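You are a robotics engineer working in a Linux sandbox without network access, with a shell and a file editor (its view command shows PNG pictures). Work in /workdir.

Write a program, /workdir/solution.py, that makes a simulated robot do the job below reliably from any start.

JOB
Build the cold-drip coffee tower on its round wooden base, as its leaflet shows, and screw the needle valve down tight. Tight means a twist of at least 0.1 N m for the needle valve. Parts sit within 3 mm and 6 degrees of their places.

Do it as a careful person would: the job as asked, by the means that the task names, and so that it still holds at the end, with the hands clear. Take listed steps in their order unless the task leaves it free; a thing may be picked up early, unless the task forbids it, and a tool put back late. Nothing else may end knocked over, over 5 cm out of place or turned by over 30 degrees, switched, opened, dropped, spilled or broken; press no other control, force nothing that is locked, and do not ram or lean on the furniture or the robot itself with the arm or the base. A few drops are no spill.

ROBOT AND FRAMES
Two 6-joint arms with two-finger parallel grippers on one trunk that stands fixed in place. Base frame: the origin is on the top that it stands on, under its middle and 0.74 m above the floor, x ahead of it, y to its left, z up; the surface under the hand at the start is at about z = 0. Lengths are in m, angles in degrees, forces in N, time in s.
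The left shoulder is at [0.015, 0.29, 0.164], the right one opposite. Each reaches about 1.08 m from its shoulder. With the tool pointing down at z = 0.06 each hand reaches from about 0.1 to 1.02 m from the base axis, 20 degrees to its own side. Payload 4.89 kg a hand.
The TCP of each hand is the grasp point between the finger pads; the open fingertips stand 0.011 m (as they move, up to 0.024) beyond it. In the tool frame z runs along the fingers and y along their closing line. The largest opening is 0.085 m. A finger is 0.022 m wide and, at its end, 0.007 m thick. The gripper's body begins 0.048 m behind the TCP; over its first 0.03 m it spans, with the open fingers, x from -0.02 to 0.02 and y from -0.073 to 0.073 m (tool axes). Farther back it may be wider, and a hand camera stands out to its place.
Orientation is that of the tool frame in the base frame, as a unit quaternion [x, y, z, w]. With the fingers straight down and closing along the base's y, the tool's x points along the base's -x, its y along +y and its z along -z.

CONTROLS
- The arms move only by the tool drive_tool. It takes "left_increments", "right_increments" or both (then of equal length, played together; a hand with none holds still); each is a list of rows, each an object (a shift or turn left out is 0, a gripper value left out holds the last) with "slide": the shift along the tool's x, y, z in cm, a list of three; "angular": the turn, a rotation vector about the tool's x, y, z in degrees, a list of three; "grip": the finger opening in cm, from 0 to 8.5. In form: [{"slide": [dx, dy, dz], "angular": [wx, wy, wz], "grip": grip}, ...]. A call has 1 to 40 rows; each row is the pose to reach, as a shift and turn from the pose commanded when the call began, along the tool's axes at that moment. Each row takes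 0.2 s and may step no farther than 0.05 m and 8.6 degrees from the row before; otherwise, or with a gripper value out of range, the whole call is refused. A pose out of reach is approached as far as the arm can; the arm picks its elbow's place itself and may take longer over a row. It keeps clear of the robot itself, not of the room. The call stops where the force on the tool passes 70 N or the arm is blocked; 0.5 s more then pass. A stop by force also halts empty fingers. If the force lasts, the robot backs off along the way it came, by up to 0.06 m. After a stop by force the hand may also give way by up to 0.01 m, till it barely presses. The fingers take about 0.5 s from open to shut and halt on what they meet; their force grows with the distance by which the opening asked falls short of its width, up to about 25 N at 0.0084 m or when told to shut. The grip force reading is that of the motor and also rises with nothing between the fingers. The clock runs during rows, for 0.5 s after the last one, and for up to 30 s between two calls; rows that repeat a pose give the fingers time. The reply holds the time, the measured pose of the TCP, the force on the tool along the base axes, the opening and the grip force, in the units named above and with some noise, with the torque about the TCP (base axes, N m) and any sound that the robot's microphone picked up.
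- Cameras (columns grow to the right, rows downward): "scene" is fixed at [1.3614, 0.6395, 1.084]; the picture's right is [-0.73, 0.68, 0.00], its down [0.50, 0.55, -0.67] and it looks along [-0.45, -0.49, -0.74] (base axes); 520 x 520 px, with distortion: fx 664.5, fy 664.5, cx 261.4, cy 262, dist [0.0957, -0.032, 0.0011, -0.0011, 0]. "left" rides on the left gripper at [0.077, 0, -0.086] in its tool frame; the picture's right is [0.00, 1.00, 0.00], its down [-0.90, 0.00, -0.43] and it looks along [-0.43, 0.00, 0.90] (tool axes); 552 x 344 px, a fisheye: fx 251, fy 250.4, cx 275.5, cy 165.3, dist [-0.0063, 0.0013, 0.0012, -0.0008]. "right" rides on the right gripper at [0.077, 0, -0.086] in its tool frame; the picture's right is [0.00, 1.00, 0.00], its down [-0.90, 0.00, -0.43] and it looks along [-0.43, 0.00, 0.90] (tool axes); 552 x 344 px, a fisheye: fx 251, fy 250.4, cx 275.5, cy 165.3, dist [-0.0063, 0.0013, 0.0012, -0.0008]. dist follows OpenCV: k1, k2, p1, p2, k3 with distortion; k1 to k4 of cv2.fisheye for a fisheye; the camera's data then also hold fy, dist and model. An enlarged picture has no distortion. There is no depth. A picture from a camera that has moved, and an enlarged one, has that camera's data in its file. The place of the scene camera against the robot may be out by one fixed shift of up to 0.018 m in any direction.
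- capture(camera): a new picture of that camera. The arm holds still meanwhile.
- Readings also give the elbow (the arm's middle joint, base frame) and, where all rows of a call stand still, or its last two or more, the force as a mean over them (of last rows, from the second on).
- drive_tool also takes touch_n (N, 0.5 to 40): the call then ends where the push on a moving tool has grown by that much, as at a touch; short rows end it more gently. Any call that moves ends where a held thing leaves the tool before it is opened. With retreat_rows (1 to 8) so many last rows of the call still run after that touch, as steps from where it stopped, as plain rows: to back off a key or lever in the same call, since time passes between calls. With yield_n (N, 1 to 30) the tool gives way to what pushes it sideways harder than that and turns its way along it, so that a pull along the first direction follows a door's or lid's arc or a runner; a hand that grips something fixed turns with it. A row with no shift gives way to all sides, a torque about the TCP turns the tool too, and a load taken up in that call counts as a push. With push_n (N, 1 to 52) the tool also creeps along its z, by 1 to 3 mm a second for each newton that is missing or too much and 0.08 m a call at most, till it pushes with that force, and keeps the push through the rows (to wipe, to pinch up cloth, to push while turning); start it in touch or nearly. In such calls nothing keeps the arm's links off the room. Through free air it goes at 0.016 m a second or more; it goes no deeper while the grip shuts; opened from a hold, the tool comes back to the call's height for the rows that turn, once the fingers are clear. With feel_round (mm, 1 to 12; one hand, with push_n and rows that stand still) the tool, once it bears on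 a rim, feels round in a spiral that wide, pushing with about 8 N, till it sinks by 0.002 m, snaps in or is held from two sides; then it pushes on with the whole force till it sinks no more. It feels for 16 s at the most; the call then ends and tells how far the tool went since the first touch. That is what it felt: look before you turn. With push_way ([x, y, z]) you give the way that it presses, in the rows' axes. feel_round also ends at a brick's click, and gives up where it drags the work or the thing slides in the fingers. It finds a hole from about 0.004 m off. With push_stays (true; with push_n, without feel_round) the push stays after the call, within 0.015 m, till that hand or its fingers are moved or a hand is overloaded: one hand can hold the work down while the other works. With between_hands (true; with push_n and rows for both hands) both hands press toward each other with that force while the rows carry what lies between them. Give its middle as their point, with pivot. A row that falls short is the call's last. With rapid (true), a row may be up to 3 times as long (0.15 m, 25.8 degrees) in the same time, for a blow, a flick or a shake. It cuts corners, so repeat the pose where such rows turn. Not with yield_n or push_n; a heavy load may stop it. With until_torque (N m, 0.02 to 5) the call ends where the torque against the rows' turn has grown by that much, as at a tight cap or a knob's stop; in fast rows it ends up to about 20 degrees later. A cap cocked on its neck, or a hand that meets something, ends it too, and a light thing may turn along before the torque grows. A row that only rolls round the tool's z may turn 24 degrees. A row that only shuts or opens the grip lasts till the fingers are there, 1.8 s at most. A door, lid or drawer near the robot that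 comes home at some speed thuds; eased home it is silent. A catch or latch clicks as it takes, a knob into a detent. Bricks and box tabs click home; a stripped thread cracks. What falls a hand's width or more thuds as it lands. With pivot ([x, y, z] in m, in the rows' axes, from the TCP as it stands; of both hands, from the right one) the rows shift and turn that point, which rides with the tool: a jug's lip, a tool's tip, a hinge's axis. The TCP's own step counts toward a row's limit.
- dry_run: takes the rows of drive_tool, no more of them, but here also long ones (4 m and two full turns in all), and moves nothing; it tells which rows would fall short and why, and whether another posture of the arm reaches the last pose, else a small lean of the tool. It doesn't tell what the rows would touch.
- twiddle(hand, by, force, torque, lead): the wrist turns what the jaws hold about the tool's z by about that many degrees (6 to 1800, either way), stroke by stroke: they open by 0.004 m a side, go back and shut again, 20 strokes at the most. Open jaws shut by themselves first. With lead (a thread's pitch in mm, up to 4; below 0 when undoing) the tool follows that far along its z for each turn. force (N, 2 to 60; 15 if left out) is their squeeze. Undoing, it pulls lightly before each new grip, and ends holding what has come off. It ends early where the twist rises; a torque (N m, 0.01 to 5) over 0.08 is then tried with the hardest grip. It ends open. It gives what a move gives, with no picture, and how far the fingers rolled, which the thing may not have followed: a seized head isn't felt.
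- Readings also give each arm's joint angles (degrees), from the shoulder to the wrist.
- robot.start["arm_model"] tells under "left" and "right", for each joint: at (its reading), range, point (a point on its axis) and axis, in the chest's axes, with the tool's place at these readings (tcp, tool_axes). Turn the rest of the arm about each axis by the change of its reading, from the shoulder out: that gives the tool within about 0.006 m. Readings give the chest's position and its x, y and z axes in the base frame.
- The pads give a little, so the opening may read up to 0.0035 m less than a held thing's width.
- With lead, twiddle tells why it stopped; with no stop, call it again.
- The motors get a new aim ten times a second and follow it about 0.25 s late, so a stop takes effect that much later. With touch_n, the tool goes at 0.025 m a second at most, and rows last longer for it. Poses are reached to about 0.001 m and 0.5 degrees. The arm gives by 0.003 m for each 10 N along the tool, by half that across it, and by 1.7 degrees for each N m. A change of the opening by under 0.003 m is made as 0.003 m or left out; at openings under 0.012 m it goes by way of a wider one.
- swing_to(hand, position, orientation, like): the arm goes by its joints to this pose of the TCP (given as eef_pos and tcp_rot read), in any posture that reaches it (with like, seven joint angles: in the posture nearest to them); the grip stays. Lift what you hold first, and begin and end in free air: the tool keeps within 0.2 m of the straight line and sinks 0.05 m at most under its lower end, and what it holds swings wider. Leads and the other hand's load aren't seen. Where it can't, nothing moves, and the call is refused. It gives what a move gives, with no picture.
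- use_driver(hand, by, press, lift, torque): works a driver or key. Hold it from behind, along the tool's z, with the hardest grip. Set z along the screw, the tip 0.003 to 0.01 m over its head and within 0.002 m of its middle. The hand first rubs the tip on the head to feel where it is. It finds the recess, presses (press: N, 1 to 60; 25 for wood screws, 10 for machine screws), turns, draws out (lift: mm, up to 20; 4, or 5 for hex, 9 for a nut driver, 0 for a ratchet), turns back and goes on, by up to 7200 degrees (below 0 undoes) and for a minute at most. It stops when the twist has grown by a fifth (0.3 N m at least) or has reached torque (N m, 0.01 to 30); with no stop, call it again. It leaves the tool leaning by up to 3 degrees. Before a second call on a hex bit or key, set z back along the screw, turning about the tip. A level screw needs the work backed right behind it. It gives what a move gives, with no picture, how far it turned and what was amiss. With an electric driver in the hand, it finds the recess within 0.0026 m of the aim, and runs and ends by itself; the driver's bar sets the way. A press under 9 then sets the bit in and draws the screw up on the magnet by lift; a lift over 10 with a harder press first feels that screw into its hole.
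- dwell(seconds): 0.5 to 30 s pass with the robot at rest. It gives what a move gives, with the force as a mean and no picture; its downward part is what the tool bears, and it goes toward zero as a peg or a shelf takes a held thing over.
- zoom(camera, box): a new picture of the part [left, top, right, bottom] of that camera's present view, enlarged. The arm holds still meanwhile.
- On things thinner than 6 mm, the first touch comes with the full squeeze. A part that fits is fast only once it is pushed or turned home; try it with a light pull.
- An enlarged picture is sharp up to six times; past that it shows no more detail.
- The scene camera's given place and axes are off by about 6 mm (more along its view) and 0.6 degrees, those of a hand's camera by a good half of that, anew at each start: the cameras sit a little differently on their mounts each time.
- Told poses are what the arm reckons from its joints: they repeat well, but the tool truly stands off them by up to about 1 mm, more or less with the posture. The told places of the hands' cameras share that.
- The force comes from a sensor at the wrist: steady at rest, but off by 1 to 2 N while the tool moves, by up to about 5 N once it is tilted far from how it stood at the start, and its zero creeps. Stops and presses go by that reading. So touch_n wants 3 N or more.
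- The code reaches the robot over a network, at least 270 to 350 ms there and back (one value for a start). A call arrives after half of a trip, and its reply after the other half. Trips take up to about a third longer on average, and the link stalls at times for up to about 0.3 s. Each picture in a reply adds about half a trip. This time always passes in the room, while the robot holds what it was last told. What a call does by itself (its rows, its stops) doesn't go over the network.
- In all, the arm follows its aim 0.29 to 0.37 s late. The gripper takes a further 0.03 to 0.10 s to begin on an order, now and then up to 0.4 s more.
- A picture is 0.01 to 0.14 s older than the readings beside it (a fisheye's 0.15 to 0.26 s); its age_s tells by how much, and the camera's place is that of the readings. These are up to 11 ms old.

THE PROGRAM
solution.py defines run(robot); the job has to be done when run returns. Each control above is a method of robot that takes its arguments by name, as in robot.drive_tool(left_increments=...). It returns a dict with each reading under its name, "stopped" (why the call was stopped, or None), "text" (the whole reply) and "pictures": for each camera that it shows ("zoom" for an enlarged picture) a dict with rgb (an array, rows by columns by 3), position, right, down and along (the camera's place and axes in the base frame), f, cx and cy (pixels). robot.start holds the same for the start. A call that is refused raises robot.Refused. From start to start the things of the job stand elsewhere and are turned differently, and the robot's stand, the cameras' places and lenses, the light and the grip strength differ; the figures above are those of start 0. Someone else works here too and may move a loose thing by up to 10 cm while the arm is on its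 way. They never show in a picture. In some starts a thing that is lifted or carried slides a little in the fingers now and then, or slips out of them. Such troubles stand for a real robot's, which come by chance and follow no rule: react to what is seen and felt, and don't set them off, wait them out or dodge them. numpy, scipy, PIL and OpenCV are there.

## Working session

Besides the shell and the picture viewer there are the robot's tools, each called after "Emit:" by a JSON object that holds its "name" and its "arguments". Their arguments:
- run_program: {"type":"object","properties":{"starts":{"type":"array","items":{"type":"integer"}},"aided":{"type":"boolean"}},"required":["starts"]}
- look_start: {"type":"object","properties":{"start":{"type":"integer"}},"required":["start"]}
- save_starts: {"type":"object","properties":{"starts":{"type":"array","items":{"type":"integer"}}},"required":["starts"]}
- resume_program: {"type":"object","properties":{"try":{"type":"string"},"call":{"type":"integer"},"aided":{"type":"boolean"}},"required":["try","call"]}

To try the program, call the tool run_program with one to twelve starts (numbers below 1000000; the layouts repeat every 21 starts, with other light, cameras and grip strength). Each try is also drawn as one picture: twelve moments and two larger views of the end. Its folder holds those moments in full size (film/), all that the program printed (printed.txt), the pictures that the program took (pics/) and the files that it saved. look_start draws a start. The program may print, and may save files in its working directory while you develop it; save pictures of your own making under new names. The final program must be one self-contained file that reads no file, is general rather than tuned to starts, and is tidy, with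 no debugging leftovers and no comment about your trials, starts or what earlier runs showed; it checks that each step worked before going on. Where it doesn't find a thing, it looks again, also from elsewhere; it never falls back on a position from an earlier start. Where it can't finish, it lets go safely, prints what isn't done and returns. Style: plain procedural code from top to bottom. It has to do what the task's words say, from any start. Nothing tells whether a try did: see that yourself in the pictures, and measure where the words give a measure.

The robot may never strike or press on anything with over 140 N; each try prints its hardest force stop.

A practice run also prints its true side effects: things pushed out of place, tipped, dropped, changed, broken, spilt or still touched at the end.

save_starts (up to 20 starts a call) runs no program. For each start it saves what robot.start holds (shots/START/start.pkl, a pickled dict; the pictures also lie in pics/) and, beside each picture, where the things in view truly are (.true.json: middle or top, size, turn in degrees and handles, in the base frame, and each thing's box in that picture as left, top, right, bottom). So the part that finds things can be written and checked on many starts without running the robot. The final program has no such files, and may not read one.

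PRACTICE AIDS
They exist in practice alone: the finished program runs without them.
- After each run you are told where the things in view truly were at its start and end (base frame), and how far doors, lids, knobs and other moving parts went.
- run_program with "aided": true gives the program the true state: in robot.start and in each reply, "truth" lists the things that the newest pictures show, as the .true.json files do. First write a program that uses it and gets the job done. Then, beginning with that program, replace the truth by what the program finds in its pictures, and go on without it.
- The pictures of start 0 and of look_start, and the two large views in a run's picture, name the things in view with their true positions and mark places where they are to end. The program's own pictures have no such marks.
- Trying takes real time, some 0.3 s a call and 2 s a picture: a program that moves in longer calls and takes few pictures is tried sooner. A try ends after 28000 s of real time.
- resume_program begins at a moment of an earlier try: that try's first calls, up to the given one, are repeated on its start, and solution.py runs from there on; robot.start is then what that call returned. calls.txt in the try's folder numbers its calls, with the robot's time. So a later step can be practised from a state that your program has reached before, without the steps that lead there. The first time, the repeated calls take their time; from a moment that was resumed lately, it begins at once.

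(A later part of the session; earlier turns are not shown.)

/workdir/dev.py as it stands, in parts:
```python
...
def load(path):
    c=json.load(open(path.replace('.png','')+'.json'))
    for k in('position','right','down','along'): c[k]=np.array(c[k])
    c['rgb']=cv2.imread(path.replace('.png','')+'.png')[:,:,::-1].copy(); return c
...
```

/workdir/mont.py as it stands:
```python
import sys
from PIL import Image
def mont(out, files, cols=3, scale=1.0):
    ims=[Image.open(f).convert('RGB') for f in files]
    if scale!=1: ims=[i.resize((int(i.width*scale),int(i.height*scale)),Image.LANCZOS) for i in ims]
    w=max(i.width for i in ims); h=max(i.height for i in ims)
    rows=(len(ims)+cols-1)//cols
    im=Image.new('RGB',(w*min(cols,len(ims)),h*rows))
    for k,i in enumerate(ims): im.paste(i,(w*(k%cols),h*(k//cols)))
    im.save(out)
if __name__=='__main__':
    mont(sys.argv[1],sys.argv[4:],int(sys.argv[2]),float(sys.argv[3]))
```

View /workdir/tmp/f71b.png

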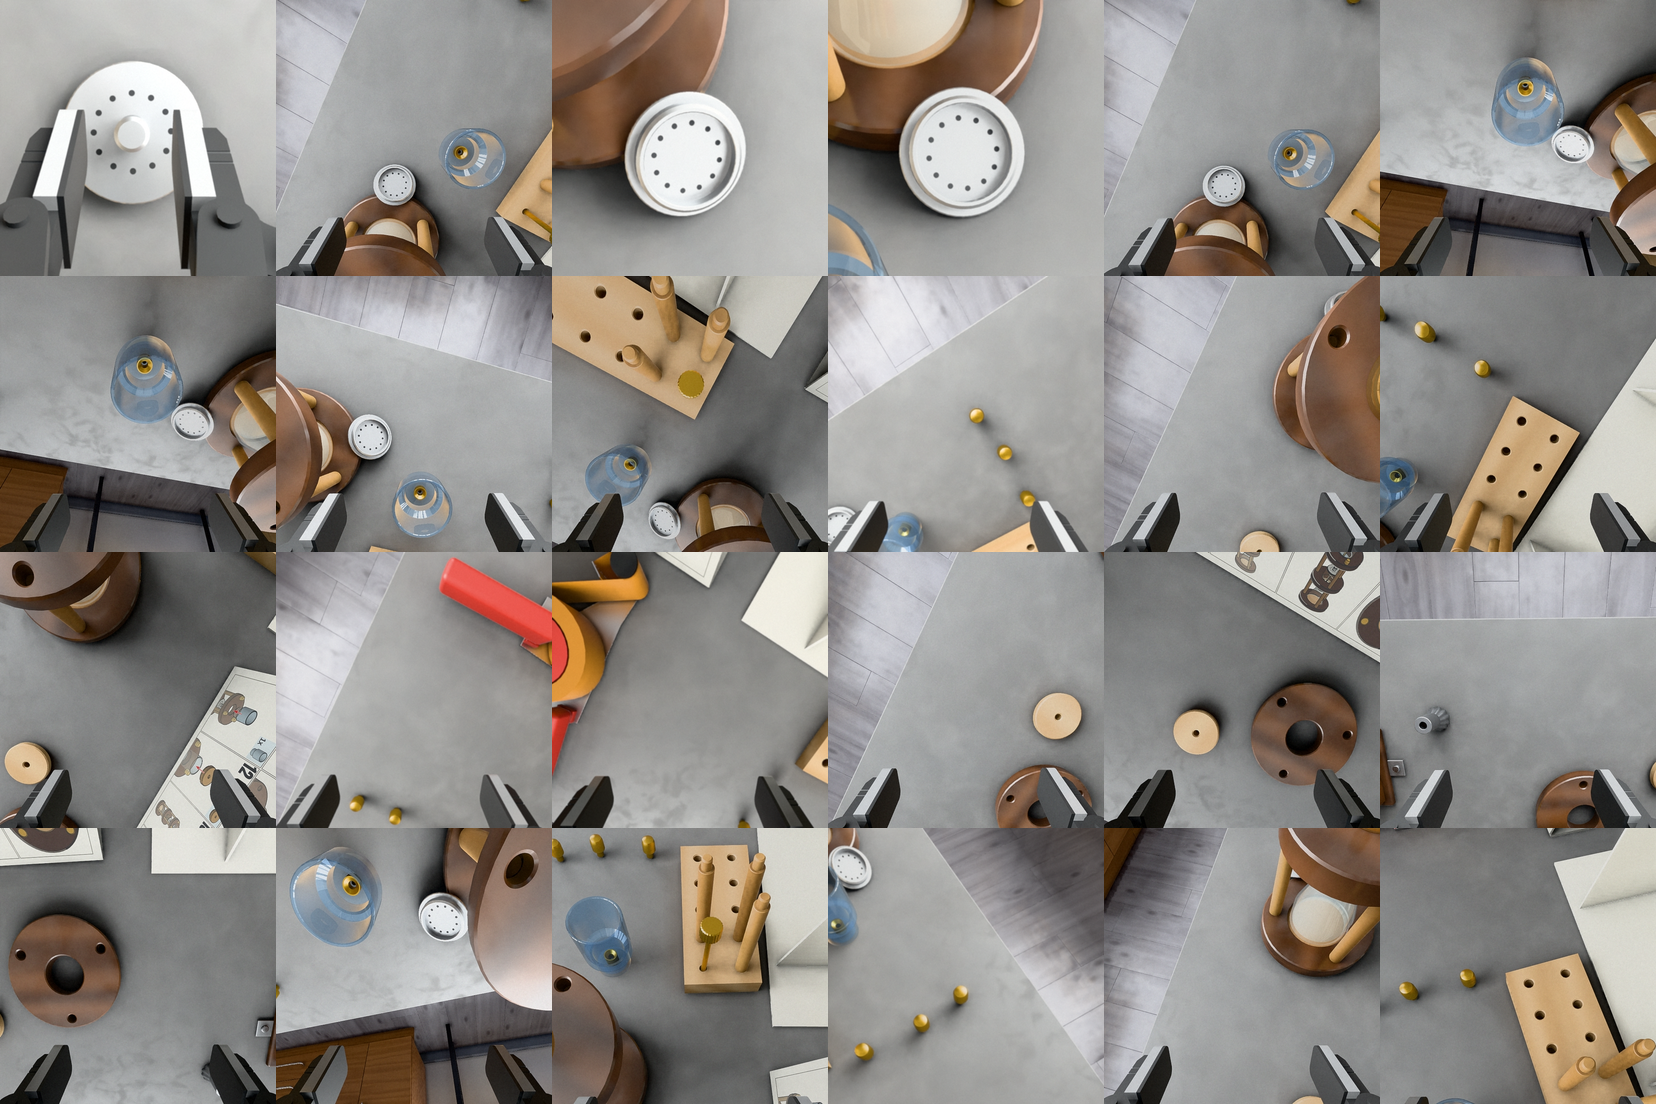

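```bash
cd /workdir && ls runs/053_start76/film; ls runs/053_start76/pics/*.png | sed 's/.*\///; s/_zoom.png//' | tr '\n' ' ' | tail -c 1100; echo; cat src/i_plan.py; grep -n "def rests" -A32 src/*.py | cut -d- -f3- | cut -c1-200
```

```text
00_0s.png
01_56s.png
02_134s.png
03_228s.png
04_380s.png
05_584s.png
06_809s.png
07_1120s.png
08_1380s.png
09_1705s.png
10_1991s.png
11_2402s.png
115 116 118 119 126 130 136 143 147 155 156 162 165 167 169 172 173 179 181 183 186 188 189 196 198 199 205 208 209 215 216 218 219 220 223 224 226 228 229 235 238 244 245 251 255 261 262 269 271 277 278 285 288 295 296 303 305 312 313 320 323 324 325 327 334 335 336 337 343 345 352 353 359 362 370 371 377 380 386 388 390 392 401 404 407 409 413 419 420 426 429 436 437 443 446 453 454 460 463 469 470 476 479 480 481 483 489 490 491 492 498 500 507 508 514 517 524 526 528 532 534 537 543 549 551 558 559 565 568 574 580 583 591 592 598 600 601 603 605 607 609 611 614 616 618 620 622 624 626 628 630 632 634 636 638 643 647 649 650 653 654 655 657 658 662 665 666 674 675 681 684 686 688 692 694 696 698 700 702 705 707 709 713 715 718 720 722 724 726 728 730 732 734 737 739 741 743 746 748 750 752 754 756 758 761 764 767 769 771 774 776 778 780 783 785 787 790 792 795 798 800 803 806 809 812 815 817 819 821 824 827 830 832 834 836 839 841 844 846 848 852 855 858 860 862 865 868 870 872 875 877 879 882 884 886 888 890 893 895 898 901 904 906 908 910 912 916 919 922 924 926 928 930 933 935 

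# ---------------------------------------------------------------- choosing grasps

# A grasp is a lean of the fingers from the part's axis and a style: deep or shallow, on a part that stands or lies, or on its head.
DEEP, SHALLOW, LAID_DEEP, LAID_SHALLOW, UPENDED = range(5)
LEANS, STYLES = np.array([(lean, style) for style, (least, most) in enumerate([(0, 80), (0, 80), (40, 120), (40, 110), (130, 170)])
                          for lean in range(-most, most + 1, 5) if abs(lean) >= least]).T
GAPS = (0.014, 0.007)


def grasps_for(kind):
    """For each grasp, the tool's pose in the frame of the part that it pinches."""
    width, covered, lowest, spare = np.array(GRIPS[kind]) * MM
    axes, slant = tool_axes(0.0, LEANS), np.radians(abs(LEANS))
    aside, beyond = np.clip(LEANS / 45, -1, 1) * 0.007, np.clip(abs(LEANS) / 30 - 1.5, 0, 1) * 0.005
    height = np.maximum(covered + beyond, lowest + (0.011 - abs(aside)) * np.sin(slant) + beyond * np.cos(slant)) + (STYLES == SHALLOW) * spare
    pinch = np.c_[0 * height, np.full(len(height), 0.0442 * (kind == "ring")), height]
    # On a fallen part, the pads' lowest corner dips past its axis; a shallow grasp leaves room to tilt the hand.
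    fallen = STYLES >= LAID_DEEP
    dip, rise = np.where(STYLES == LAID_SHALLOW, 0.2, 0.4)[fallen] * min(width, 0.025), np.tan(slant[fallen])
    pinch[fallen, 0] = dip * np.sign(LEANS[fallen])
    pinch[fallen, 2] = covered + 0.004 + np.where(rise > 0, np.minimum(dip * rise, 0.022 * np.sin(slant[fallen])), -dip / rise)
    pinch[STYLES == UPENDED, 2] = HEIGHT[kind] - 0.002 - 0.022 * np.sin(slant[STYLES == UPENDED])
    aside[fallen], beyond[fallen] = -0.011 * np.sign(LEANS[fallen] * rise), 0
    return pinch - np.einsum("nij,nj->ni", axes, np.c_[aside, 0 * aside, fingertip(width) - beyond]), axes


def spins(thing):
    """The turns about a part's axis from which it can be held."""
    if lies(thing):
        return np.degrees(np.arctan2(thing["axes"][2, 1], thing["axes"][2, 0])) + np.array([0, 180, -9, 9, 171, 189])
    return np.arange(0, 360, 10.0)


def poses_round(thing, grasps, turns):
    """The tool poses, by grasp and turn, of grasps that are turned about the part's axis."""
    axes = thing["axes"] @ Rotation.from_euler("z", np.reshape(turns, (-1, 1)), degrees=True).as_matrix()
    return thing["foot"] + np.einsum("tij,gj->gti", axes, np.reshape(grasps[0], (-1, 3))), axes @ np.reshape(grasps[1], (-1, 1, 3, 3))


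def ease(job, hand, places, axes, opening, shifts, skip=(), watched=True):
    """How comfortably a hand stands in these poses when shifted in these ways: 1 at best, and 0 or less where it cannot."""
    shape, places, axes = places.shape[:-1], places.reshape(-1, 3), axes.reshape(-1, 3, 3)
    merit, balls = np.where(axes[:, 2, 2] < -0.15, 1.0, -1.0), gripper_balls(opening)
    for shift in shifts:
        merit[np.isnan(joints_for(hand, places + shift, axes)).any(1)] = -1
    for shift in shifts:
        alive = np.flatnonzero(merit > 0)
        if len(alive):
            q = joints_for(hand, places[alive] + shift, axes[alive])
            arm, near, table = clearances(job, hand, q, balls, skip)
            joints = np.min([q[:, 2] - 12, (q[:, 4] - 13) / 2, (167 - q[:, 4]) / 2, (174 - abs(q[:, 5])) / 0.8], 0)
            merit[alive] = np.min([merit[alive], (arm - 0.004) / 0.02, (near - 0.0007) / 0.005, (table - 0.0007) / 0.001, joints / 16], 0)
    for failed_hand, p, failed_axes in job["shunned"]:
        merit[(failed_hand == hand) & (np.linalg.norm((places - p)[:, :2], axis=1) < 0.04) & (angle_between(axes, failed_axes) < 20)] *= 0.6
    steep = np.degrees(np.arccos(axes[:, 2] @ CAMERA_IN_TOOL / np.linalg.norm(CAMERA_IN_TOOL)))
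    return (merit * np.interp(steep * watched, [45, 80, 130], [1, 0.55, 0.1])).reshape(shape)


def lift_for(thing):
    """How far to lift a part straight up before it may go anywhere."""
    if thing["foot"][2] < 0.003 or is_fallen(thing):
        return 0.05 if lies(thing) and thing["kind"] in GLASS else 0.035
    return max(0.055, thing["seat"]["depth"] + 0.014 if "seat" in thing and thing["foot"][2] > 0.05 else 0)


def taking_merits(job, hand, thing, pose, gap, wanted=slice(None)):
    """By grasp and turn: how well a hand can take a part that rests in this pose, or put it down so."""
    places, axes = poses_round(pose, [g[wanted] for g in grasps_for(thing["kind"])], spins(pose))
    merits = np.full((len(LEANS), places.shape[1]), -1.0)
    merits[wanted] = ease(job, hand, places, axes, GRIPS[thing["kind"]][0] * MM + gap, np.outer([0, 1, 0.5], lift_for(pose) * UP), [thing])
    return merits * (1 - 0.15 * (gap < max(GAPS)))


def setting_merits(job, hand, thing, seat, grasps, turns):
    """By grasp and turn: how well a hand can bring a part to its seat, and from how far above to let it slide home."""
    places, axes = poses_round(seat, grasps, turns)
    shorts = np.array(seat.get("shorts", [0])) * MM
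    merits = np.array([(1 - 15 * short) * ease(job, hand, places, axes, GRIPS[seat["kind"]][0] * MM + 0.006,
                                              np.outer([short, seat["depth"] + 0.014, (short + seat["depth"]) / 2 + 0.007], UP), [thing])
                       for short in shorts])
    return merits.max(0), shorts[merits.argmax(0)]


def seat_merits(job, thing, seat):
    """For each hand, by grasp and by the turn at which it takes the part: how well it can then set it in its seat."""
    merits = {}
    for hand in SIDE:
        table = setting_merits(job, hand, thing, seat, grasps_for(seat["kind"]), spins(seat))[0]
        merits[hand] = np.tile(table.reshape(len(LEANS), 3, -1).max(1), 3) if "holes" in seat else table.max(1, keepdims=True)
    return merits


def plan_grasp(job, thing, after=None, pose=None):
    """The best way to take a part, given how well each grasp serves afterwards; its merit is 0 if there is none."""
    pose, best, width = pose or thing, {"merit": 0.0}, GRIPS[thing["kind"]][0] * MM
    tip_hidden = (thing["kind"] == "needle") & (abs(LEANS + 35) < 12)
    style = np.array([0, 0, 1, 0.8, 0] if lies(pose) else [0, 0, 0, 0, 1] if is_fallen(pose) else [1, 0.7, 0, 0, 0])[STYLES]
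    worth = (style * (1 - 0.5 * tip_hidden) * np.interp(abs(LEANS + 4), [0, 60, 125], [1, 0.75, 0.6]))[:, None]
    for hand in SIDE:
        later = np.ones_like(worth) if after is None else after[hand]
        for gap in GAPS:
            wanted = (later * worth).max(1) * (1 - 0.15 * (gap < max(GAPS))) > best["merit"]
            if wanted.any():
                merits = np.minimum(taking_merits(job, hand, thing, pose, gap, wanted), later) * worth
                grasp, turn = np.unravel_index(merits.argmax(), merits.shape)
                if merits.max() > best["merit"]:
                    best = {"merit": merits.max(), "hand": hand, "grasp": [g[grasp] for g in grasps_for(thing["kind"])],
                            "turn": spins(pose)[turn], "width": width, "opening": width + gap}
    return best


def seats_of(base):
    """Where each part of the tower belongs, in the order of the leaflet."""
    seats = []
    holes = HOLES @ base["axes"].T
    holes = holes[base.setdefault("order", np.argsort(-holes[:, 0]))]
    for number, (kind, height, depth) in enumerate(STEPS):
        nth = STEPS[:number].count((kind, height, depth))
        seat = {"kind": kind, "foot": base["foot"] + [0, 0, height * MM], "axes": base["axes"], "depth": depth * MM,
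                "shorts": SHORTS.get(kind, [0])}
        if kind in ("post", "finial"):
            seat["foot"] = seat["foot"] + holes[nth]
        if kind == "ring":
            seat["holes"] = True
        seats.append(seat)
    return seats
src/h_find.py:99:def rests(kind, headings):
    """The ways in which a part can rest on a level: upright, and fallen toward these headings. Its middle is over the origin."""
    ways = [(0.0, np.eye(3))]
    if len(headings) and kind == "finial":
        ways.append((HEIGHT[kind], np.diag([1.0, -1.0, -1.0])))
    if kind in LYING:
        ways += [(LYING[kind][0], lying_axes(kind, heading)) for heading in headings]
    return [{"kind": kind, "foot": [0, 0, height] - axes[:, 2] * [1, 1, 0] * HEIGHT[kind] / 2, "axes": axes} for height, axes in ways]


def nearest_rest(thing):
    """The way of resting on a level that is most like a part's pose."""
    axis = thing["axes"][:, 2]
    return max(rests(thing["kind"], [np.degrees(np.arctan2(axis[1], axis[0]))]), key=lambda model: model["axes"][:, 2] @ axis)


def on_table(thing):
    rest = nearest_rest(thing)
    return thing["foot"][2] < rest["foot"][2] + 0.004 and thing["axes"][:, 2] @ rest["axes"][:, 2] > 0.97


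def lies(thing):
    """Whether a part lies on its side."""
    return abs(thing["axes"][2, 2]) < 0.7


def is_fallen(thing):
    """Whether a part lies on its side or stands on its head."""
    return thing["axes"][2, 2] < 0.7


def least_for(thing):
    """The least share of a part's edges that must agree with a picture from afar; the flanks of one that lies merge with its shadow."""
```

```bash
cd /workdir/runs/053_start76/pics && python3 ../../../mont.py ../../../tmp/f76b.png 8 0.42 $(for n in 591 592 598 600 601 603 605 607 609 611 614 616 618 620 622 624 626 628 630 632 634 636 638 643 647 649 650 653 654 655 657 658 662 665 666 674 675 681 684 686; do echo ${n}_zoom.png; done); cd /workdir;  python3 mont.py tmp/f76.png 4 0.8 runs/053_start76/film/{08,09,10,11}*
```

```text
(no output)
```

View /workdir/tmp/f76b.png

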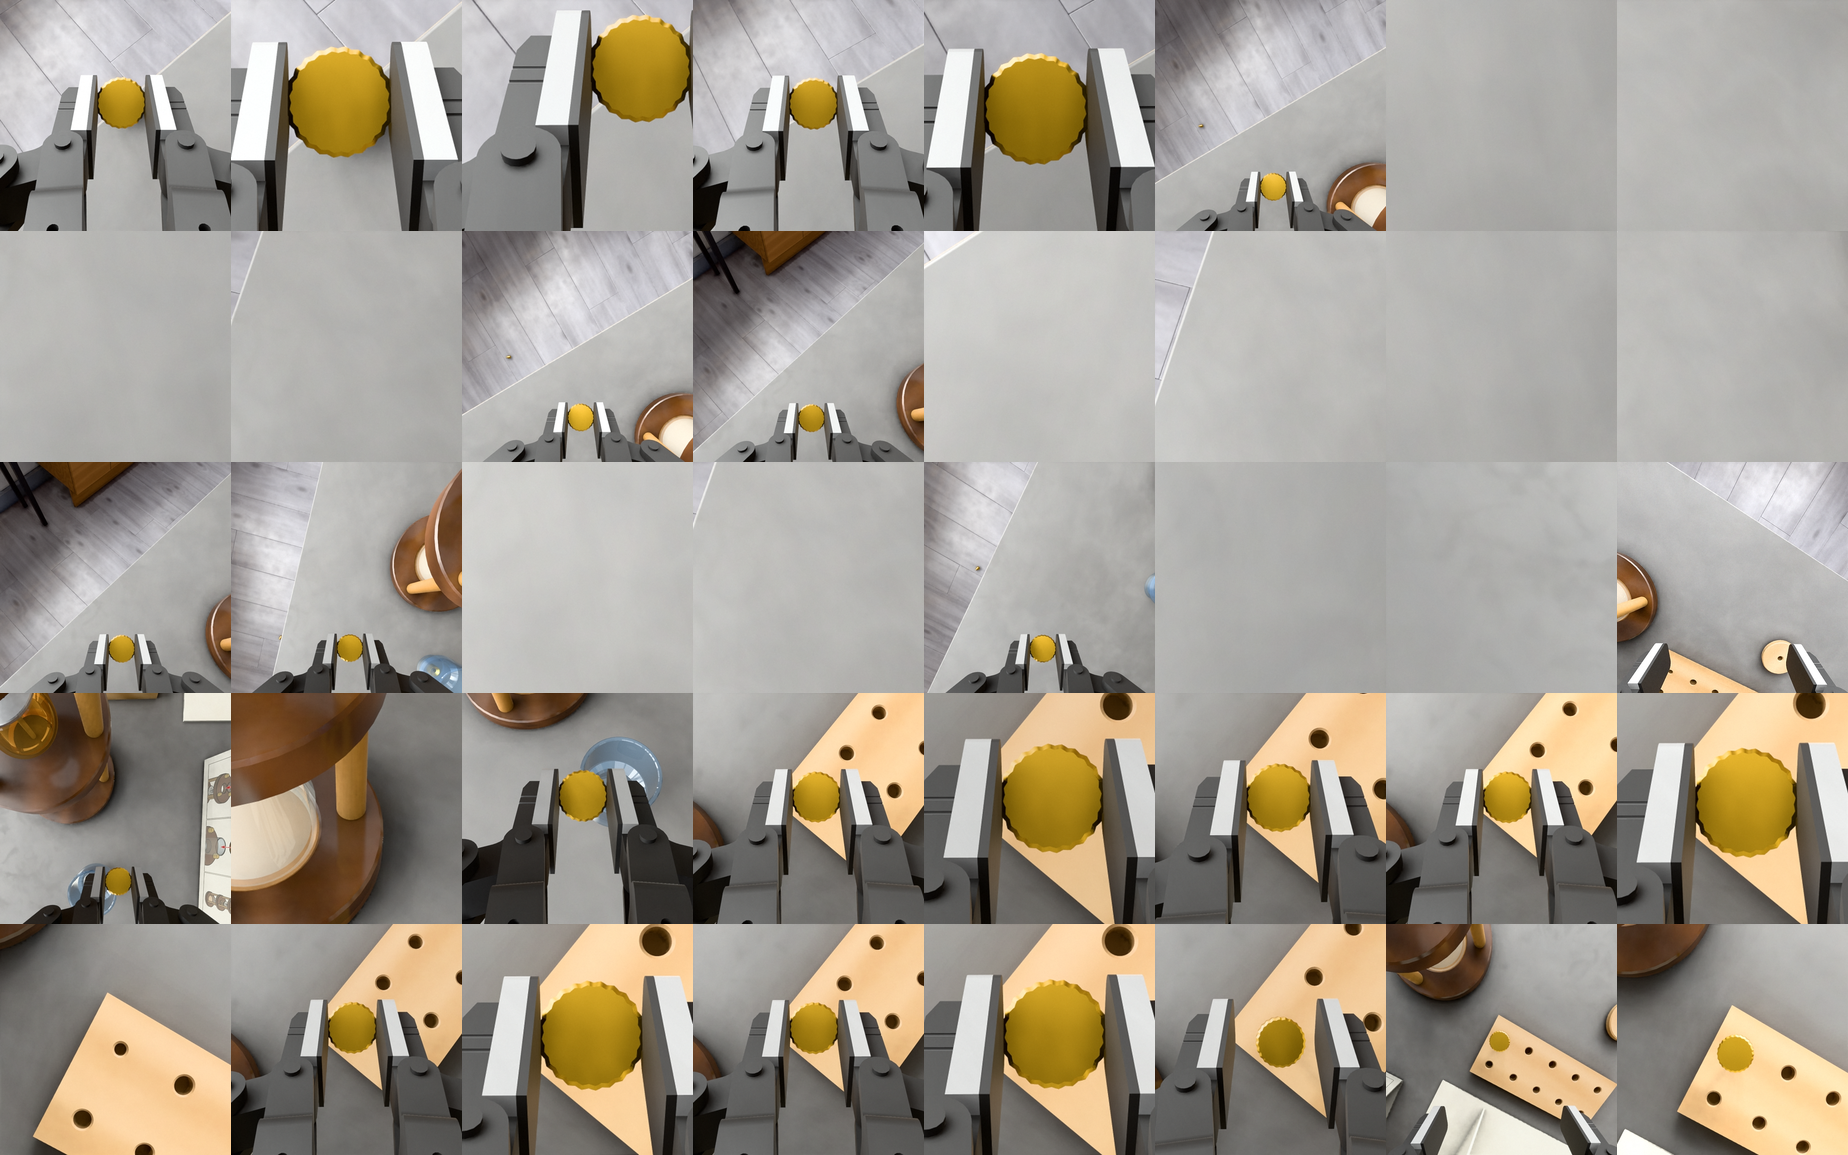

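View /workdir/tmp/f76.png

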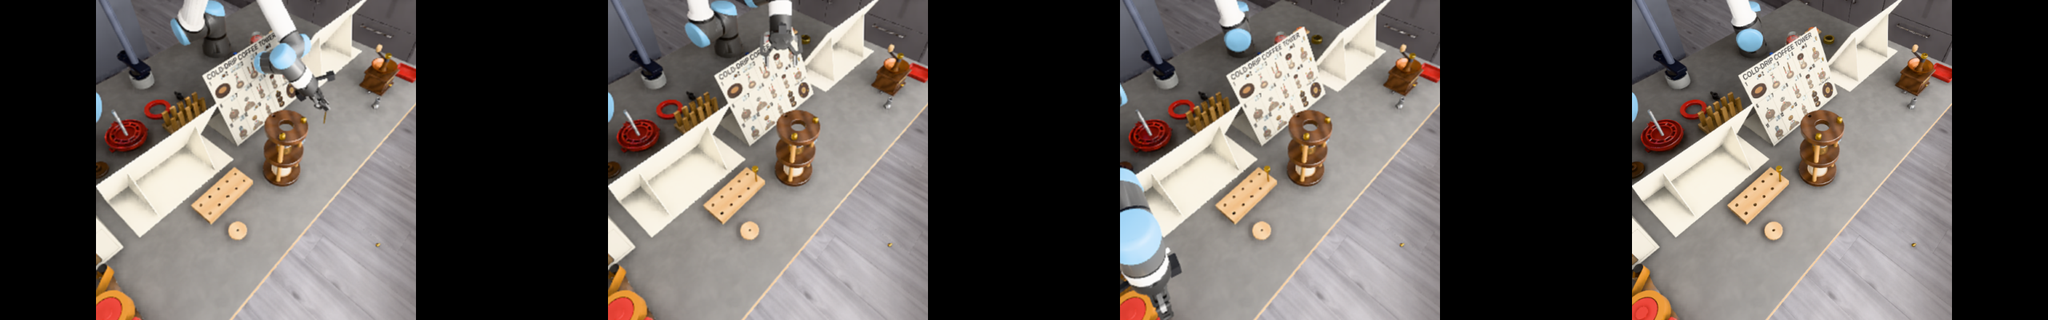

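```bash
cd /workdir/runs/053_start76/pics && python3 ../../../mont.py ../../../tmp/f76c.png 7 0.45 $(for n in 498 500 507 508 514 517 524 526 528 532 534 537 543 549 551 558 559 565 568 574 580; do echo ${n}_zoom.png; done); for n in 517 524 526 528 532 534 537 543 549 551 558 559; do python3 -c "
import json;j=json.load(open('${n}_zoom.json'));import numpy as np
p=np.array(j['position']);d=np.array(j['along'])+np.array(j['right'])*(276-j['cx'])/j['f']+np.array(j['down'])*(276-j['cy'])/j['f'];print($n,p,(p-d*p[2]/d[2]).round(3),j['f'])"; done
```

```text
517 [ 0.954  -0.171   0.1773] [ 0.927 -0.217  0.   ] 1386.3
524 [ 0.9126 -0.0795  0.2709] [ 0.909 -0.09   0.   ] 410.2
526 [ 0.9127 -0.0795  0.271 ] [ 0.909 -0.09   0.   ] 410.4
528 [ 0.911  -0.2149  0.238 ] [ 0.91  -0.091  0.   ] 409.6
532 [0.9835 0.0966 0.2759] [1.014 0.065 0.   ] 1578.1
534 [0.9467 0.1796 0.2473] [1.016 0.061 0.   ] 1582.8
537 [ 0.9248 -0.0927  0.1514] [ 0.896 -0.189  0.   ] 1370.2
543 [ 0.8563 -0.3381  0.149 ] [ 0.728 -0.386  0.   ] 1068.0
549 [ 0.8567 -0.3394  0.1498] [ 0.762 -0.373  0.   ] 1359.6
551 [ 0.878  -0.3081  0.1096] [ 0.76  -0.376  0.   ] 1319.0
558 [ 0.8103 -0.0651  0.4022] [0.891 0.119 0.   ] 1100.1
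559 [ 0.8103 -0.0651  0.4022] [0.768 0.193 0.   ] 474.9
```

View /workdir/tmp/f76c.png

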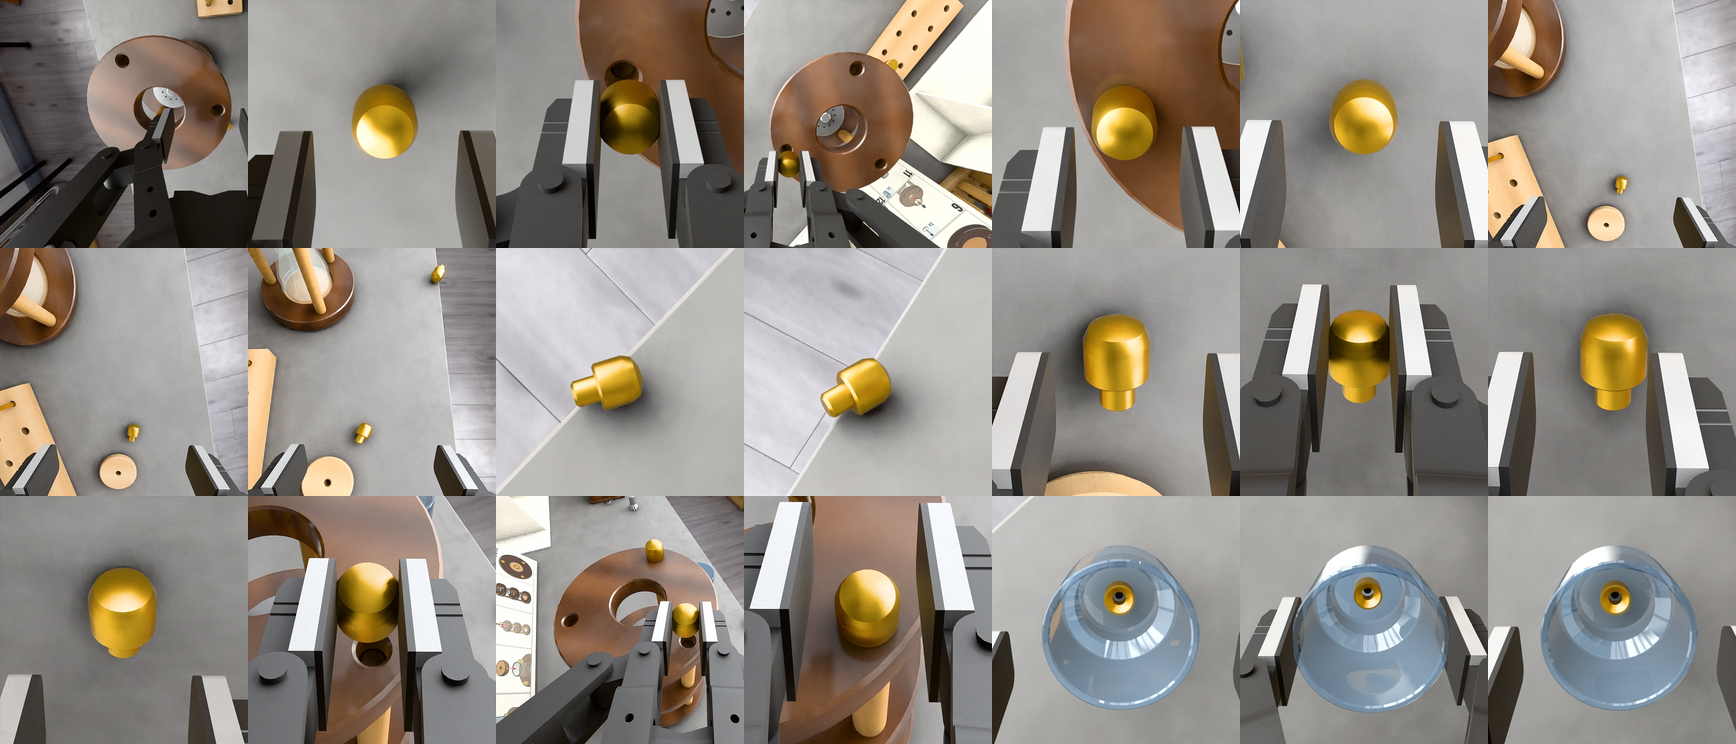

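```bash
cd /workdir; grep -n "def likely_poses" -A42 src/h_find.py | cut -d- -f2- ; cat src/f_sight.py src/g_look.py | grep -v "^$" | head -260
```

```text
144:def likely_poses(pictures, kind, middle):
    """Rough poses of a part, at whatever tilt and height, with its middle near a point."""
    step, numbers = max(STEP, 0.09 * np.hypot(RADIUS[kind], HEIGHT[kind] / 2)), np.arange(0.5, 600 if kind in LYING else 100)
    middles = middle + step * np.mgrid[-6:7, -6:7, -3:8].reshape(3, -1).T
    turns = Rotation.from_euler("ZY", np.c_[2.4 * numbers, np.arccos(1 - numbers / 300)]).as_matrix()
    feet = middles - turns[:, None, :, 2] * HEIGHT[kind] / 2
    scores = np.array([np.mean([scan(picture, {"kind": kind, "axes": axes}, places, step) for picture in pictures], 0)
                       for axes, places in zip(turns, feet)])
    return [{"kind": kind, "foot": feet[k, scores[k].argmax()], "axes": turns[k]} for k in peaks(turns[:, :, 2], scores.max(1), 0.3, 5)]


def find_parts(pictures, wanted, area, known=(), slack=0, fallen=False):
    """Parts on the table, at most so many of each kind as are wanted."""
    guesses, found = [], []
    for kind, count in wanted.items():
        for score, guess in likely_rests(pictures, kind, area, count + 3, slack, fallen):
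            fits = fit_all(pictures, guess, loose(1.5 + 1.5 * slack, 0.5 * slack, 0, 5 * lies(guess)), known)[:3]
            if fits and fits[0]["agree"] > least_for(guess):
                guesses.append((np.mean([f["agree"] for f in fits]) + score - 2 * least_for(guess), fits[0]))
    for _, guess in sorted(guesses, key=lambda g: -g[0]):
        if sum(t["kind"] == guess["kind"] for t in found) < wanted[guess["kind"]] and all(overlap(guess, t) < 0.005 + 0.003 * slack for t in [*found, *known]):
            thing = {key: guess[key] for key in ("kind", "foot", "axes")}
            found.append(hole_turn(guess["picture"], thing) if thing["kind"] in ("base", "ring") else thing)
    return found


def find_rack(pictures, area):
    """The rack, and the posts and the needle that stand in it."""
    grid = grid_over(area, STEP)
    maps = {kind: score_map(pictures, {"kind": kind, "axes": np.eye(3)}, grid + [0, 0, z], STEP, 1) for kind, _, _, z in RACK_PLACES[-2:]}
    best = (0.0, None, None)
    for turn in np.arange(0, 360, 1.0):
        total = sum(np.roll(maps[kind], -np.round(turned(turn)[:2, :2] @ [x, y] / STEP).astype(int), (0, 1)) for kind, x, y, _ in RACK_PLACES)
        best = max(best, (total.max() / len(RACK_PLACES), turn, total.argmax()), key=lambda b: b[0])
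    if best[0] < 0.27:
        return None, []
    rack = {"foot": grid.reshape(-1, 3)[best[2]], "axes": turned(best[1]), "block": RACK}
    return rack, [{"kind": kind, "foot": rack["foot"] + rack["axes"] @ place, "axes": np.eye(3)} for kind, *place in RACK_PLACES]


def calibrate(job, pictures, things, slack):
    """Correct both cameras' mounts and the things' places so that all pictures agree."""
    sights = [(k, f) for k, thing in enumerate(things) for f in
# ---------------------------------------------------------------- seeing
CAMERA_AXES = np.array([[0.0, 1.0, 0.0], [-0.902, 0.0, -0.4317], [-0.4317, 0.0, 0.902]]).T
SLOPE_UNITS = 64
def develop(shot, hand=None, pose=None, opening=None):
    """A picture with its camera and its colour gradients."""
    smooth = cv2.GaussianBlur(shot["rgb"].astype(np.float32), (0, 0), 1.0)
    picture = {"rgb": np.uint8(smooth + 0.5), "hand": hand, "tool": pose, "opening": opening, "f": shot["f"], "centre": np.array([shot["cx"], shot["cy"]]),
               "told": (np.array(shot["position"]), np.array([shot["right"], shot["down"], shot["along"]]).T),
               "slopes": [np.int16(cv2.Sobel(smooth, -1, *way) * SLOPE_UNITS / 8) for way in ((1, 0), (0, 1))]}
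    picture["eye"], picture["axes"] = picture["told"]
    return picture
def remount(picture, mount):
    """Correct a picture's camera by a shift and a turn in the camera's own axes."""
    eye, axes = picture["told"]
    picture["eye"], picture["axes"] = eye + axes @ mount[:3], axes @ Rotation.from_rotvec(mount[3:]).as_matrix()
def pixels(picture, points):
    seen = (points - picture["eye"]) @ picture["axes"]
    return picture["f"] * seen[..., :2] / np.maximum(seen[..., 2:], 0.01) + picture["centre"]
def in_frame(picture, uv, margin=3):
    (height, width), u, v = picture["rgb"].shape[:2], uv[..., 0], uv[..., 1]
    return (u > margin) & (v > margin) & (u < width - margin - 1) & (v < height - margin - 1)
def on_level(picture, uv, height):
    """Where the rays through these pixels meet a level plane."""
    rays = np.concatenate([(uv - picture["centre"]) / picture["f"], np.ones_like(uv[..., :1])], -1) @ picture["axes"].T
    return picture["eye"] + rays * (height - picture["eye"][2]) / np.minimum(rays[..., 2:], -0.1)
def sample(image, uv):
    """An image's values at a table of pixel places."""
    return np.float32(cv2.remap(image, uv.astype(np.float32), None, cv2.INTER_LINEAR, borderMode=cv2.BORDER_REPLICATE))
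def leaflet_outline(spacing):
    """Points and directions along the border of a leaflet's face."""
    corners = np.array([[0, -1, 1], [0, 1, 1], [1, 1, 0], [1, -1, 0]]) * [LEAFLET_LEAN, RADIUS["leaflet"], LEAFLET_HEIGHT]
    count = int(0.3 / spacing)
    sides = np.repeat(np.roll(corners, -1, 0) - corners, count, 0)
    points = np.repeat(corners, count, 0) + sides * np.tile(np.linspace(0.03, 0.97, count), 4)[:, None]
    return points, sides / np.linalg.norm(sides, axis=1)[:, None]
def outline(thing, eye, spacing):
    """Points and directions along a thing's edges as seen from the eye, all in the thing's own frame."""
    kind = thing["kind"]
    if kind == "leaflet":
        return leaflet_outline(spacing)
    profile, points, ways = np.array(PROFILES[kind]) * MM, [], []
    rises, off_axis, bearing = np.roll(profile, -1, 0) - profile, max(np.hypot(*eye[:2]), 1e-6), np.arctan2(eye[1], eye[0])
    def circle(r):
        return np.linspace(0, 2 * np.pi, int(np.clip(2 * np.pi * np.sqrt(r * 0.012) / spacing, 6, 200)), endpoint=False)
    def add_arc(x, y, r, z, a):
        points.append(np.c_[x + r * np.cos(a), y + r * np.sin(a), z + 0 * a])
        ways.append(np.c_[-np.sin(a), np.cos(a), 0 * a])
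    for x, y, _ in HOLES if thing.get("holes") else []:
        add_arc(x, y, HOLE_RADIUS, HEIGHT[kind] - 0.0007, circle(HOLE_RADIUS))
    for k, ((r, z), before, after) in enumerate(zip(profile, np.roll(rises, 1, 0), rises)):
        if r == 0:
            continue
        a = circle(r)
        facing = [rise[1] * (off_axis * np.cos(a - bearing) - r) > rise[0] * (eye[2] - z) for rise in (before, after)]
        if k in CREASES[kind]:
            add_arc(0, 0, r, z, a)
        elif before[0] * after[1] > before[1] * after[0]:
            add_arc(0, 0, r, z, a[facing[0] != facing[1]])
        cosine = (r + after[0] / after[1] * (eye[2] - z)) / off_axis if after[1] > 0.002 else 1
        if abs(cosine) < 1:
            count = int(np.hypot(*after) * off_axis / np.linalg.norm(eye) / spacing + 0.5)
            radii, heights = ((r, z) + after * (np.arange(count)[:, None] + 0.5) / max(count, 1)).T
            for a in bearing + np.arccos(cosine) * np.array([-1, 1]):
                points.append(np.c_[radii * np.cos(a), radii * np.sin(a), heights])
                ways.append(np.tile([after[0] * np.cos(a), after[0] * np.sin(a), after[1]] / np.hypot(*after), (count, 1)))
    points, ways = np.vstack(points), np.vstack(ways)
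    toward = (eye - points) / np.linalg.norm(eye - points, axis=1)[:, None]
    rays = points[:, None] + toward[:, None] * np.geomspace(0.0015, 0.11, 28)[:, None]
    shown = thing_gap({"kind": kind, "foot": np.zeros(3), "axes": np.eye(3)}, rays).min(1) > -0.0006
    return points[shown], ways[shown]
def hidden(picture, points, others):
    """Which points lie behind the camera's own hand or behind other things."""
    toward = picture["eye"] - points
    toward /= np.linalg.norm(toward, axis=1)[:, None]
    behind = np.zeros(len(points), bool)
    if picture["hand"]:
        balls = gripper_balls(picture["opening"])
        balls = balls[(balls[:, 2] > -0.085) & (balls[:, 3] > 0)]
        middles = (balls[:, :3] @ picture["tool"][1].T + picture["tool"][0])[None] - points[:, None]
        along = np.maximum(np.einsum("nki,ni->nk", middles, toward), 0)
        behind = (np.linalg.norm(middles - along[..., None] * toward[:, None], axis=-1) < balls[:, 3] + 0.001).any(1)
    for other in [*others, *picture.get("screens", ())]:
        height, radius = (other["block"][2], np.hypot(*other["block"][:2]) / 2) if "block" in other else (HEIGHT[other["kind"]], RADIUS[other["kind"]])
        middle, size = other["foot"] + other["axes"][:, 2] * height / 2, np.hypot(radius, height / 2)
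        along = ((middle - points) * toward).sum(1)
        near = (np.linalg.norm(middle - points - along[:, None] * toward, axis=1) < size) & (along > -size) & ~behind
        if near.any():
            steps = np.maximum(along[near, None] + np.linspace(-size, size, 48), 0.002)
            behind[near] = thing_gap(other, points[near, None] + steps[..., None] * toward[near, None]).min(1) < 0.0002
    return behind
def seen_edges(picture, thing, others=(), count=6.0):
    """The points of a part's edges that show in a picture (in the part's frame), their pixels and their normals."""
    spacing = count * np.linalg.norm(picture["eye"] - thing["foot"]) / picture["f"]
    own, ways = outline(thing, (picture["eye"] - thing["foot"]) @ thing["axes"], max(min(spacing, RADIUS[thing["kind"]] / 6), 0.0008))
    points = own @ thing["axes"].T + thing["foot"]
    uv = pixels(picture, points)
    along = pixels(picture, points + 0.0005 * ways @ thing["axes"].T) - uv
    shown = in_frame(picture, uv) & ~hidden(picture, points, others)
    normals = along[:, ::-1] * [1, -1] / np.maximum(np.linalg.norm(along, axis=1), 1e-9)[:, None]
    return own[shown], uv[shown], normals[shown], shown.mean()
def edge_strengths(picture, uv, normals, reach):
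    """How clearly an edge crosses each normal at each pixel along it, and by what fraction of a pixel it lies off."""
    places = uv[:, None] + normals[:, None] * np.arange(-reach - 1, reach + 2)[:, None]
    sideways = 1.5 * normals[:, None, ::-1] * [1, -1]
    du, dv = (sum(sample(slope, places + k * sideways) for k in (-1, 0, 1)) / (3 * SLOPE_UNITS) for slope in picture["slopes"])
    nu, nv = normals[:, 0, None, None], normals[:, 1, None, None]
    across, along = np.linalg.norm(du * nu + dv * nv, axis=-1), np.linalg.norm(du * nv - dv * nu, axis=-1)
    before, here, after = across[:, :-2], across[:, 1:-1], across[:, 2:]
    clear = np.maximum(here - 1.5 * along[:, 1:-1], 0) * (here > before) * (here >= after)
    return clear**2 / (clear**2 + 3.0**2) * (0.7 + 0.3 * clear / (clear + 15)), 0.5 * (after - before) / np.maximum(2 * here - before - after, 1e-6)
def middle_of(thing):
    return thing["foot"] + thing["axes"][:, 2] * HEIGHT[thing["kind"]] / 2
def shifted(thing, change):
    """A part moved by a shift and by a turn about its middle."""
    half = np.array([0, 0, HEIGHT[thing["kind"]] / 2])
    axes = Rotation.from_rotvec(change[3:]).as_matrix() @ thing["axes"]
    return {**thing, "foot": thing["foot"] + thing["axes"] @ half + change[:3] - axes @ half, "axes": axes}
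def fit(pictures, thing, freedom, others=()):
    """The pose in which a part's edges agree best with these pictures. The rows of freedom are its likely changes of pose.
    The result also tells the share of the edges that agree and the share that is in view."""
    random, state, width = np.random.default_rng(0), np.zeros(len(freedom)), 1.0
    scale = max(picture["f"] / np.linalg.norm(picture["eye"] - middle_of(thing)) for picture in pictures)
    near = max(1.2, scale * (0.0004 if len(pictures) == 1 else 0.0006))
    for search in (True, True, False, False):
        guess = shifted(thing, state @ freedom)
        views = [(picture, *seen_edges(picture, guess, others)) for picture in pictures]
        in_view, views = np.mean([view[4] for view in views]), [view[:4] for view in views if len(view[1]) >= 12]
        if not views:
            return {**thing, "agree": 0.0, "in_view": 0.0, "matches": None}
        own, uv, normals = (np.vstack([view[k] for view in views]) for k in (1, 2, 3))
        moved = [shifted(thing, (state + 0.01 * unit) @ freedom) for unit in np.eye(len(freedom))]
        shifts = [np.vstack([pixels(picture, points @ m["axes"].T + m["foot"]) for picture, points, _, _ in views]) - uv for m in moved]
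        slopes = (np.array(shifts) * normals).sum(2) / 0.01
        sway = np.sqrt((slopes**2).sum(0).mean())
        reach = int(np.clip(4 * sway * width, 5, 90)) if search else int(3.5 * near)
        strengths, fractions = np.concatenate([edge_strengths(view[0], *view[2:], reach) for view in views], 1)
        rows, steps = np.arange(len(uv)), np.arange(-reach, reach + 1)
        if search:
            change, spread = np.zeros(len(state)), np.eye(len(state)) * (1.3 * width)**2
            for blur in np.geomspace(max(0.2 * sway * width, near), near, 5):
                bell = -0.5 * (np.arange(-int(1.5 * blur), int(1.5 * blur) + 1)[None] / blur)**2
                table = np.pad(ndimage.grey_dilation(strengths, structure=bell, mode="constant").clip(0), ((0, 0), (1, 1)))
                tries = np.vstack([change, random.multivariate_normal(change, spread, 1500)])
                columns = np.clip((tries @ slopes + reach + 1.5).astype(int), 0, 2 * reach + 2)
                merit = table[rows, columns].mean(1) - 0.004 * ((state + tries)**2).sum(1)
                best = tries[np.argsort(-merit)[:40]]
                change, spread = best[0], 1.5 * (best - best[0]).T @ (best - best[0]) / 40
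            state, width = state + change, max(0.25, np.sqrt(np.trace(spread)))
        else:
            nearest = (strengths * np.exp(-0.5 * (steps / near / 1.25)**2)).argmax(1)
            offsets, trust = steps[nearest] + fractions[rows, nearest].clip(-0.5, 0.5), strengths[rows, nearest]
            change = np.zeros(len(state))
            for _ in range(4):
                weights = trust * np.exp(-0.5 * ((offsets - change @ slopes) / near)**2)
                change = np.linalg.solve(slopes * weights @ slopes.T + 6 * np.eye(len(state)), slopes * weights @ offsets - 6 * state)
            state = state + change
    matches = (own, uv + normals * offsets[:, None], normals, weights)
    return {**shifted(thing, state @ freedom), "agree": weights.mean(), "in_view": in_view, "matches": matches}
def loose(flat=0.0, up=0.0, tilt=0.0, spin=0.0):
    """Freedom to shift (mm) and to turn (degrees) in the base frame."""
    amounts = np.array([flat * MM, flat * MM, up * MM, *np.radians([tilt, tilt, spin])])
    return np.diag(amounts)[amounts > 0]
def edge_maps(picture, blur):
    """For eight directions: how near each pixel lies to a clear edge with that normal, in hundredths."""
    du, dv = np.float32(picture["slopes"]) / SLOPE_UNITS
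    a, b = (du * du - dv * dv).sum(-1), 2 * (du * dv).sum(-1)
    size, angle = np.hypot(a, b), np.arctan2(b, a) / 2
    grid, step = np.stack(np.meshgrid(*map(np.arange, size.shape[::-1])), -1), np.stack([np.cos(angle), np.sin(angle)], -1)
    clear = size / (size + 3.0**2) * (size >= sample(size, grid + step)) * (size >= sample(size, grid - step))
    maps = []
    for k in range(8):
        fitting = (clear * np.maximum(np.cos(2 * angle - k * np.pi / 4), 0)**2).astype(np.float32)
        spread = [share * cv2.dilate(fitting, cv2.getStructuringElement(cv2.MORPH_ELLIPSE, (2 * round(far * blur) + 1,) * 2))
                  for far, share in ((0.5, 1.0), (1.0, 0.65), (1.5, 0.3))]
        spread = np.max(spread, 0)
        maps.append(np.pad(spread - 0.7 * cv2.blur(spread, (int(12 * blur),) * 2), 1, constant_values=0.1))
    return np.int8(np.round(100 * np.array(maps)))
def scan(picture, model, places, step):
    """How well a part's edges would agree with a picture at each of many places of its foot."""
    if "maps" not in picture:
        picture["maps"] = edge_maps(picture, step * picture["f"] / np.linalg.norm(picture["eye"] - places.mean(0)))
    scores, limits = np.zeros(len(places)), np.array(picture["maps"].shape[:0:-1]) - 1
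    _, tiles = np.unique((places[:, :2] // max(0.07, RADIUS[model["kind"]])) @ [1, 100], return_inverse=True)
    for tile in range(tiles.max(initial=-1) + 1):
        members = np.flatnonzero(tiles == tile)
        middle = places[members].mean(0)
        points, ways = outline(model, (picture["eye"] - middle) @ model["axes"], RADIUS[model["kind"]]**0.5 / 40)
        keep = np.linspace(0, len(points) - 1, min(len(points), 48)).astype(int)
        points, ways = points[keep] @ model["axes"].T, ways[keep] @ model["axes"].T
        along = pixels(picture, middle + points + 0.0005 * ways) - pixels(picture, middle + points)
        bins = np.round(np.arctan2(along[:, 1], along[:, 0]) / np.pi * 8 + 4).astype(int) % 8
        feet, points = (np.float32(v @ picture["axes"]).T for v in (places[members] - picture["eye"], points))
        scale = np.float32(picture["f"]) / (feet[2, :, None] + points[2])
        u, v = (((feet[k, :, None] + points[k]) * scale + float(picture["centre"][k] + 1.5)).clip(0, int(limits[k])).astype(np.int32) for k in (0, 1))
        scores[members] = picture["maps"][bins, v, u].mean(1) / 100
    return scores
def peaks(places, scores, apart, count):
    """The best places, no two of them close together."""
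    found, scores = [], scores.copy()
    while len(found) < count and scores.max(initial=0) > 0.15:
        found.append(scores.argmax())
        scores[np.linalg.norm(places - places[found[-1]], axis=1) < apart] = 0
    return found
def look(job, hand, target, radius):
    """An enlarged picture from a hand's camera, round a point."""
    lens, (p, axes) = job["robot"].start["pictures"][hand], tcp(job, hand)
    seen = (target - p - axes @ CAMERA_IN_TOOL) @ axes @ CAMERA_AXES
    off_axis = np.hypot(*seen[:2]) + 1e-9
    middle = lens["f"] * np.arctan2(off_axis, seen[2]) * seen[:2] / off_axis + [lens["cx"], lens["cy"]]
    size = np.array(lens["rgb"].shape[1::-1])
    half = np.clip(lens["f"] * np.arctan(radius / np.linalg.norm(seen)), 40, [215, size[1] / 2])
    middle = np.clip(middle, half, size - half)
    reply = ask(job, "zoom", camera=hand, box=[*(middle - half).tolist(), *(middle + half).tolist()])
    picture = develop(reply["pictures"]["zoom"], hand, tcp(job, hand), job["now"][hand + "_grip_width"])
    remount(picture, job["mount"][hand])
    return picture
```

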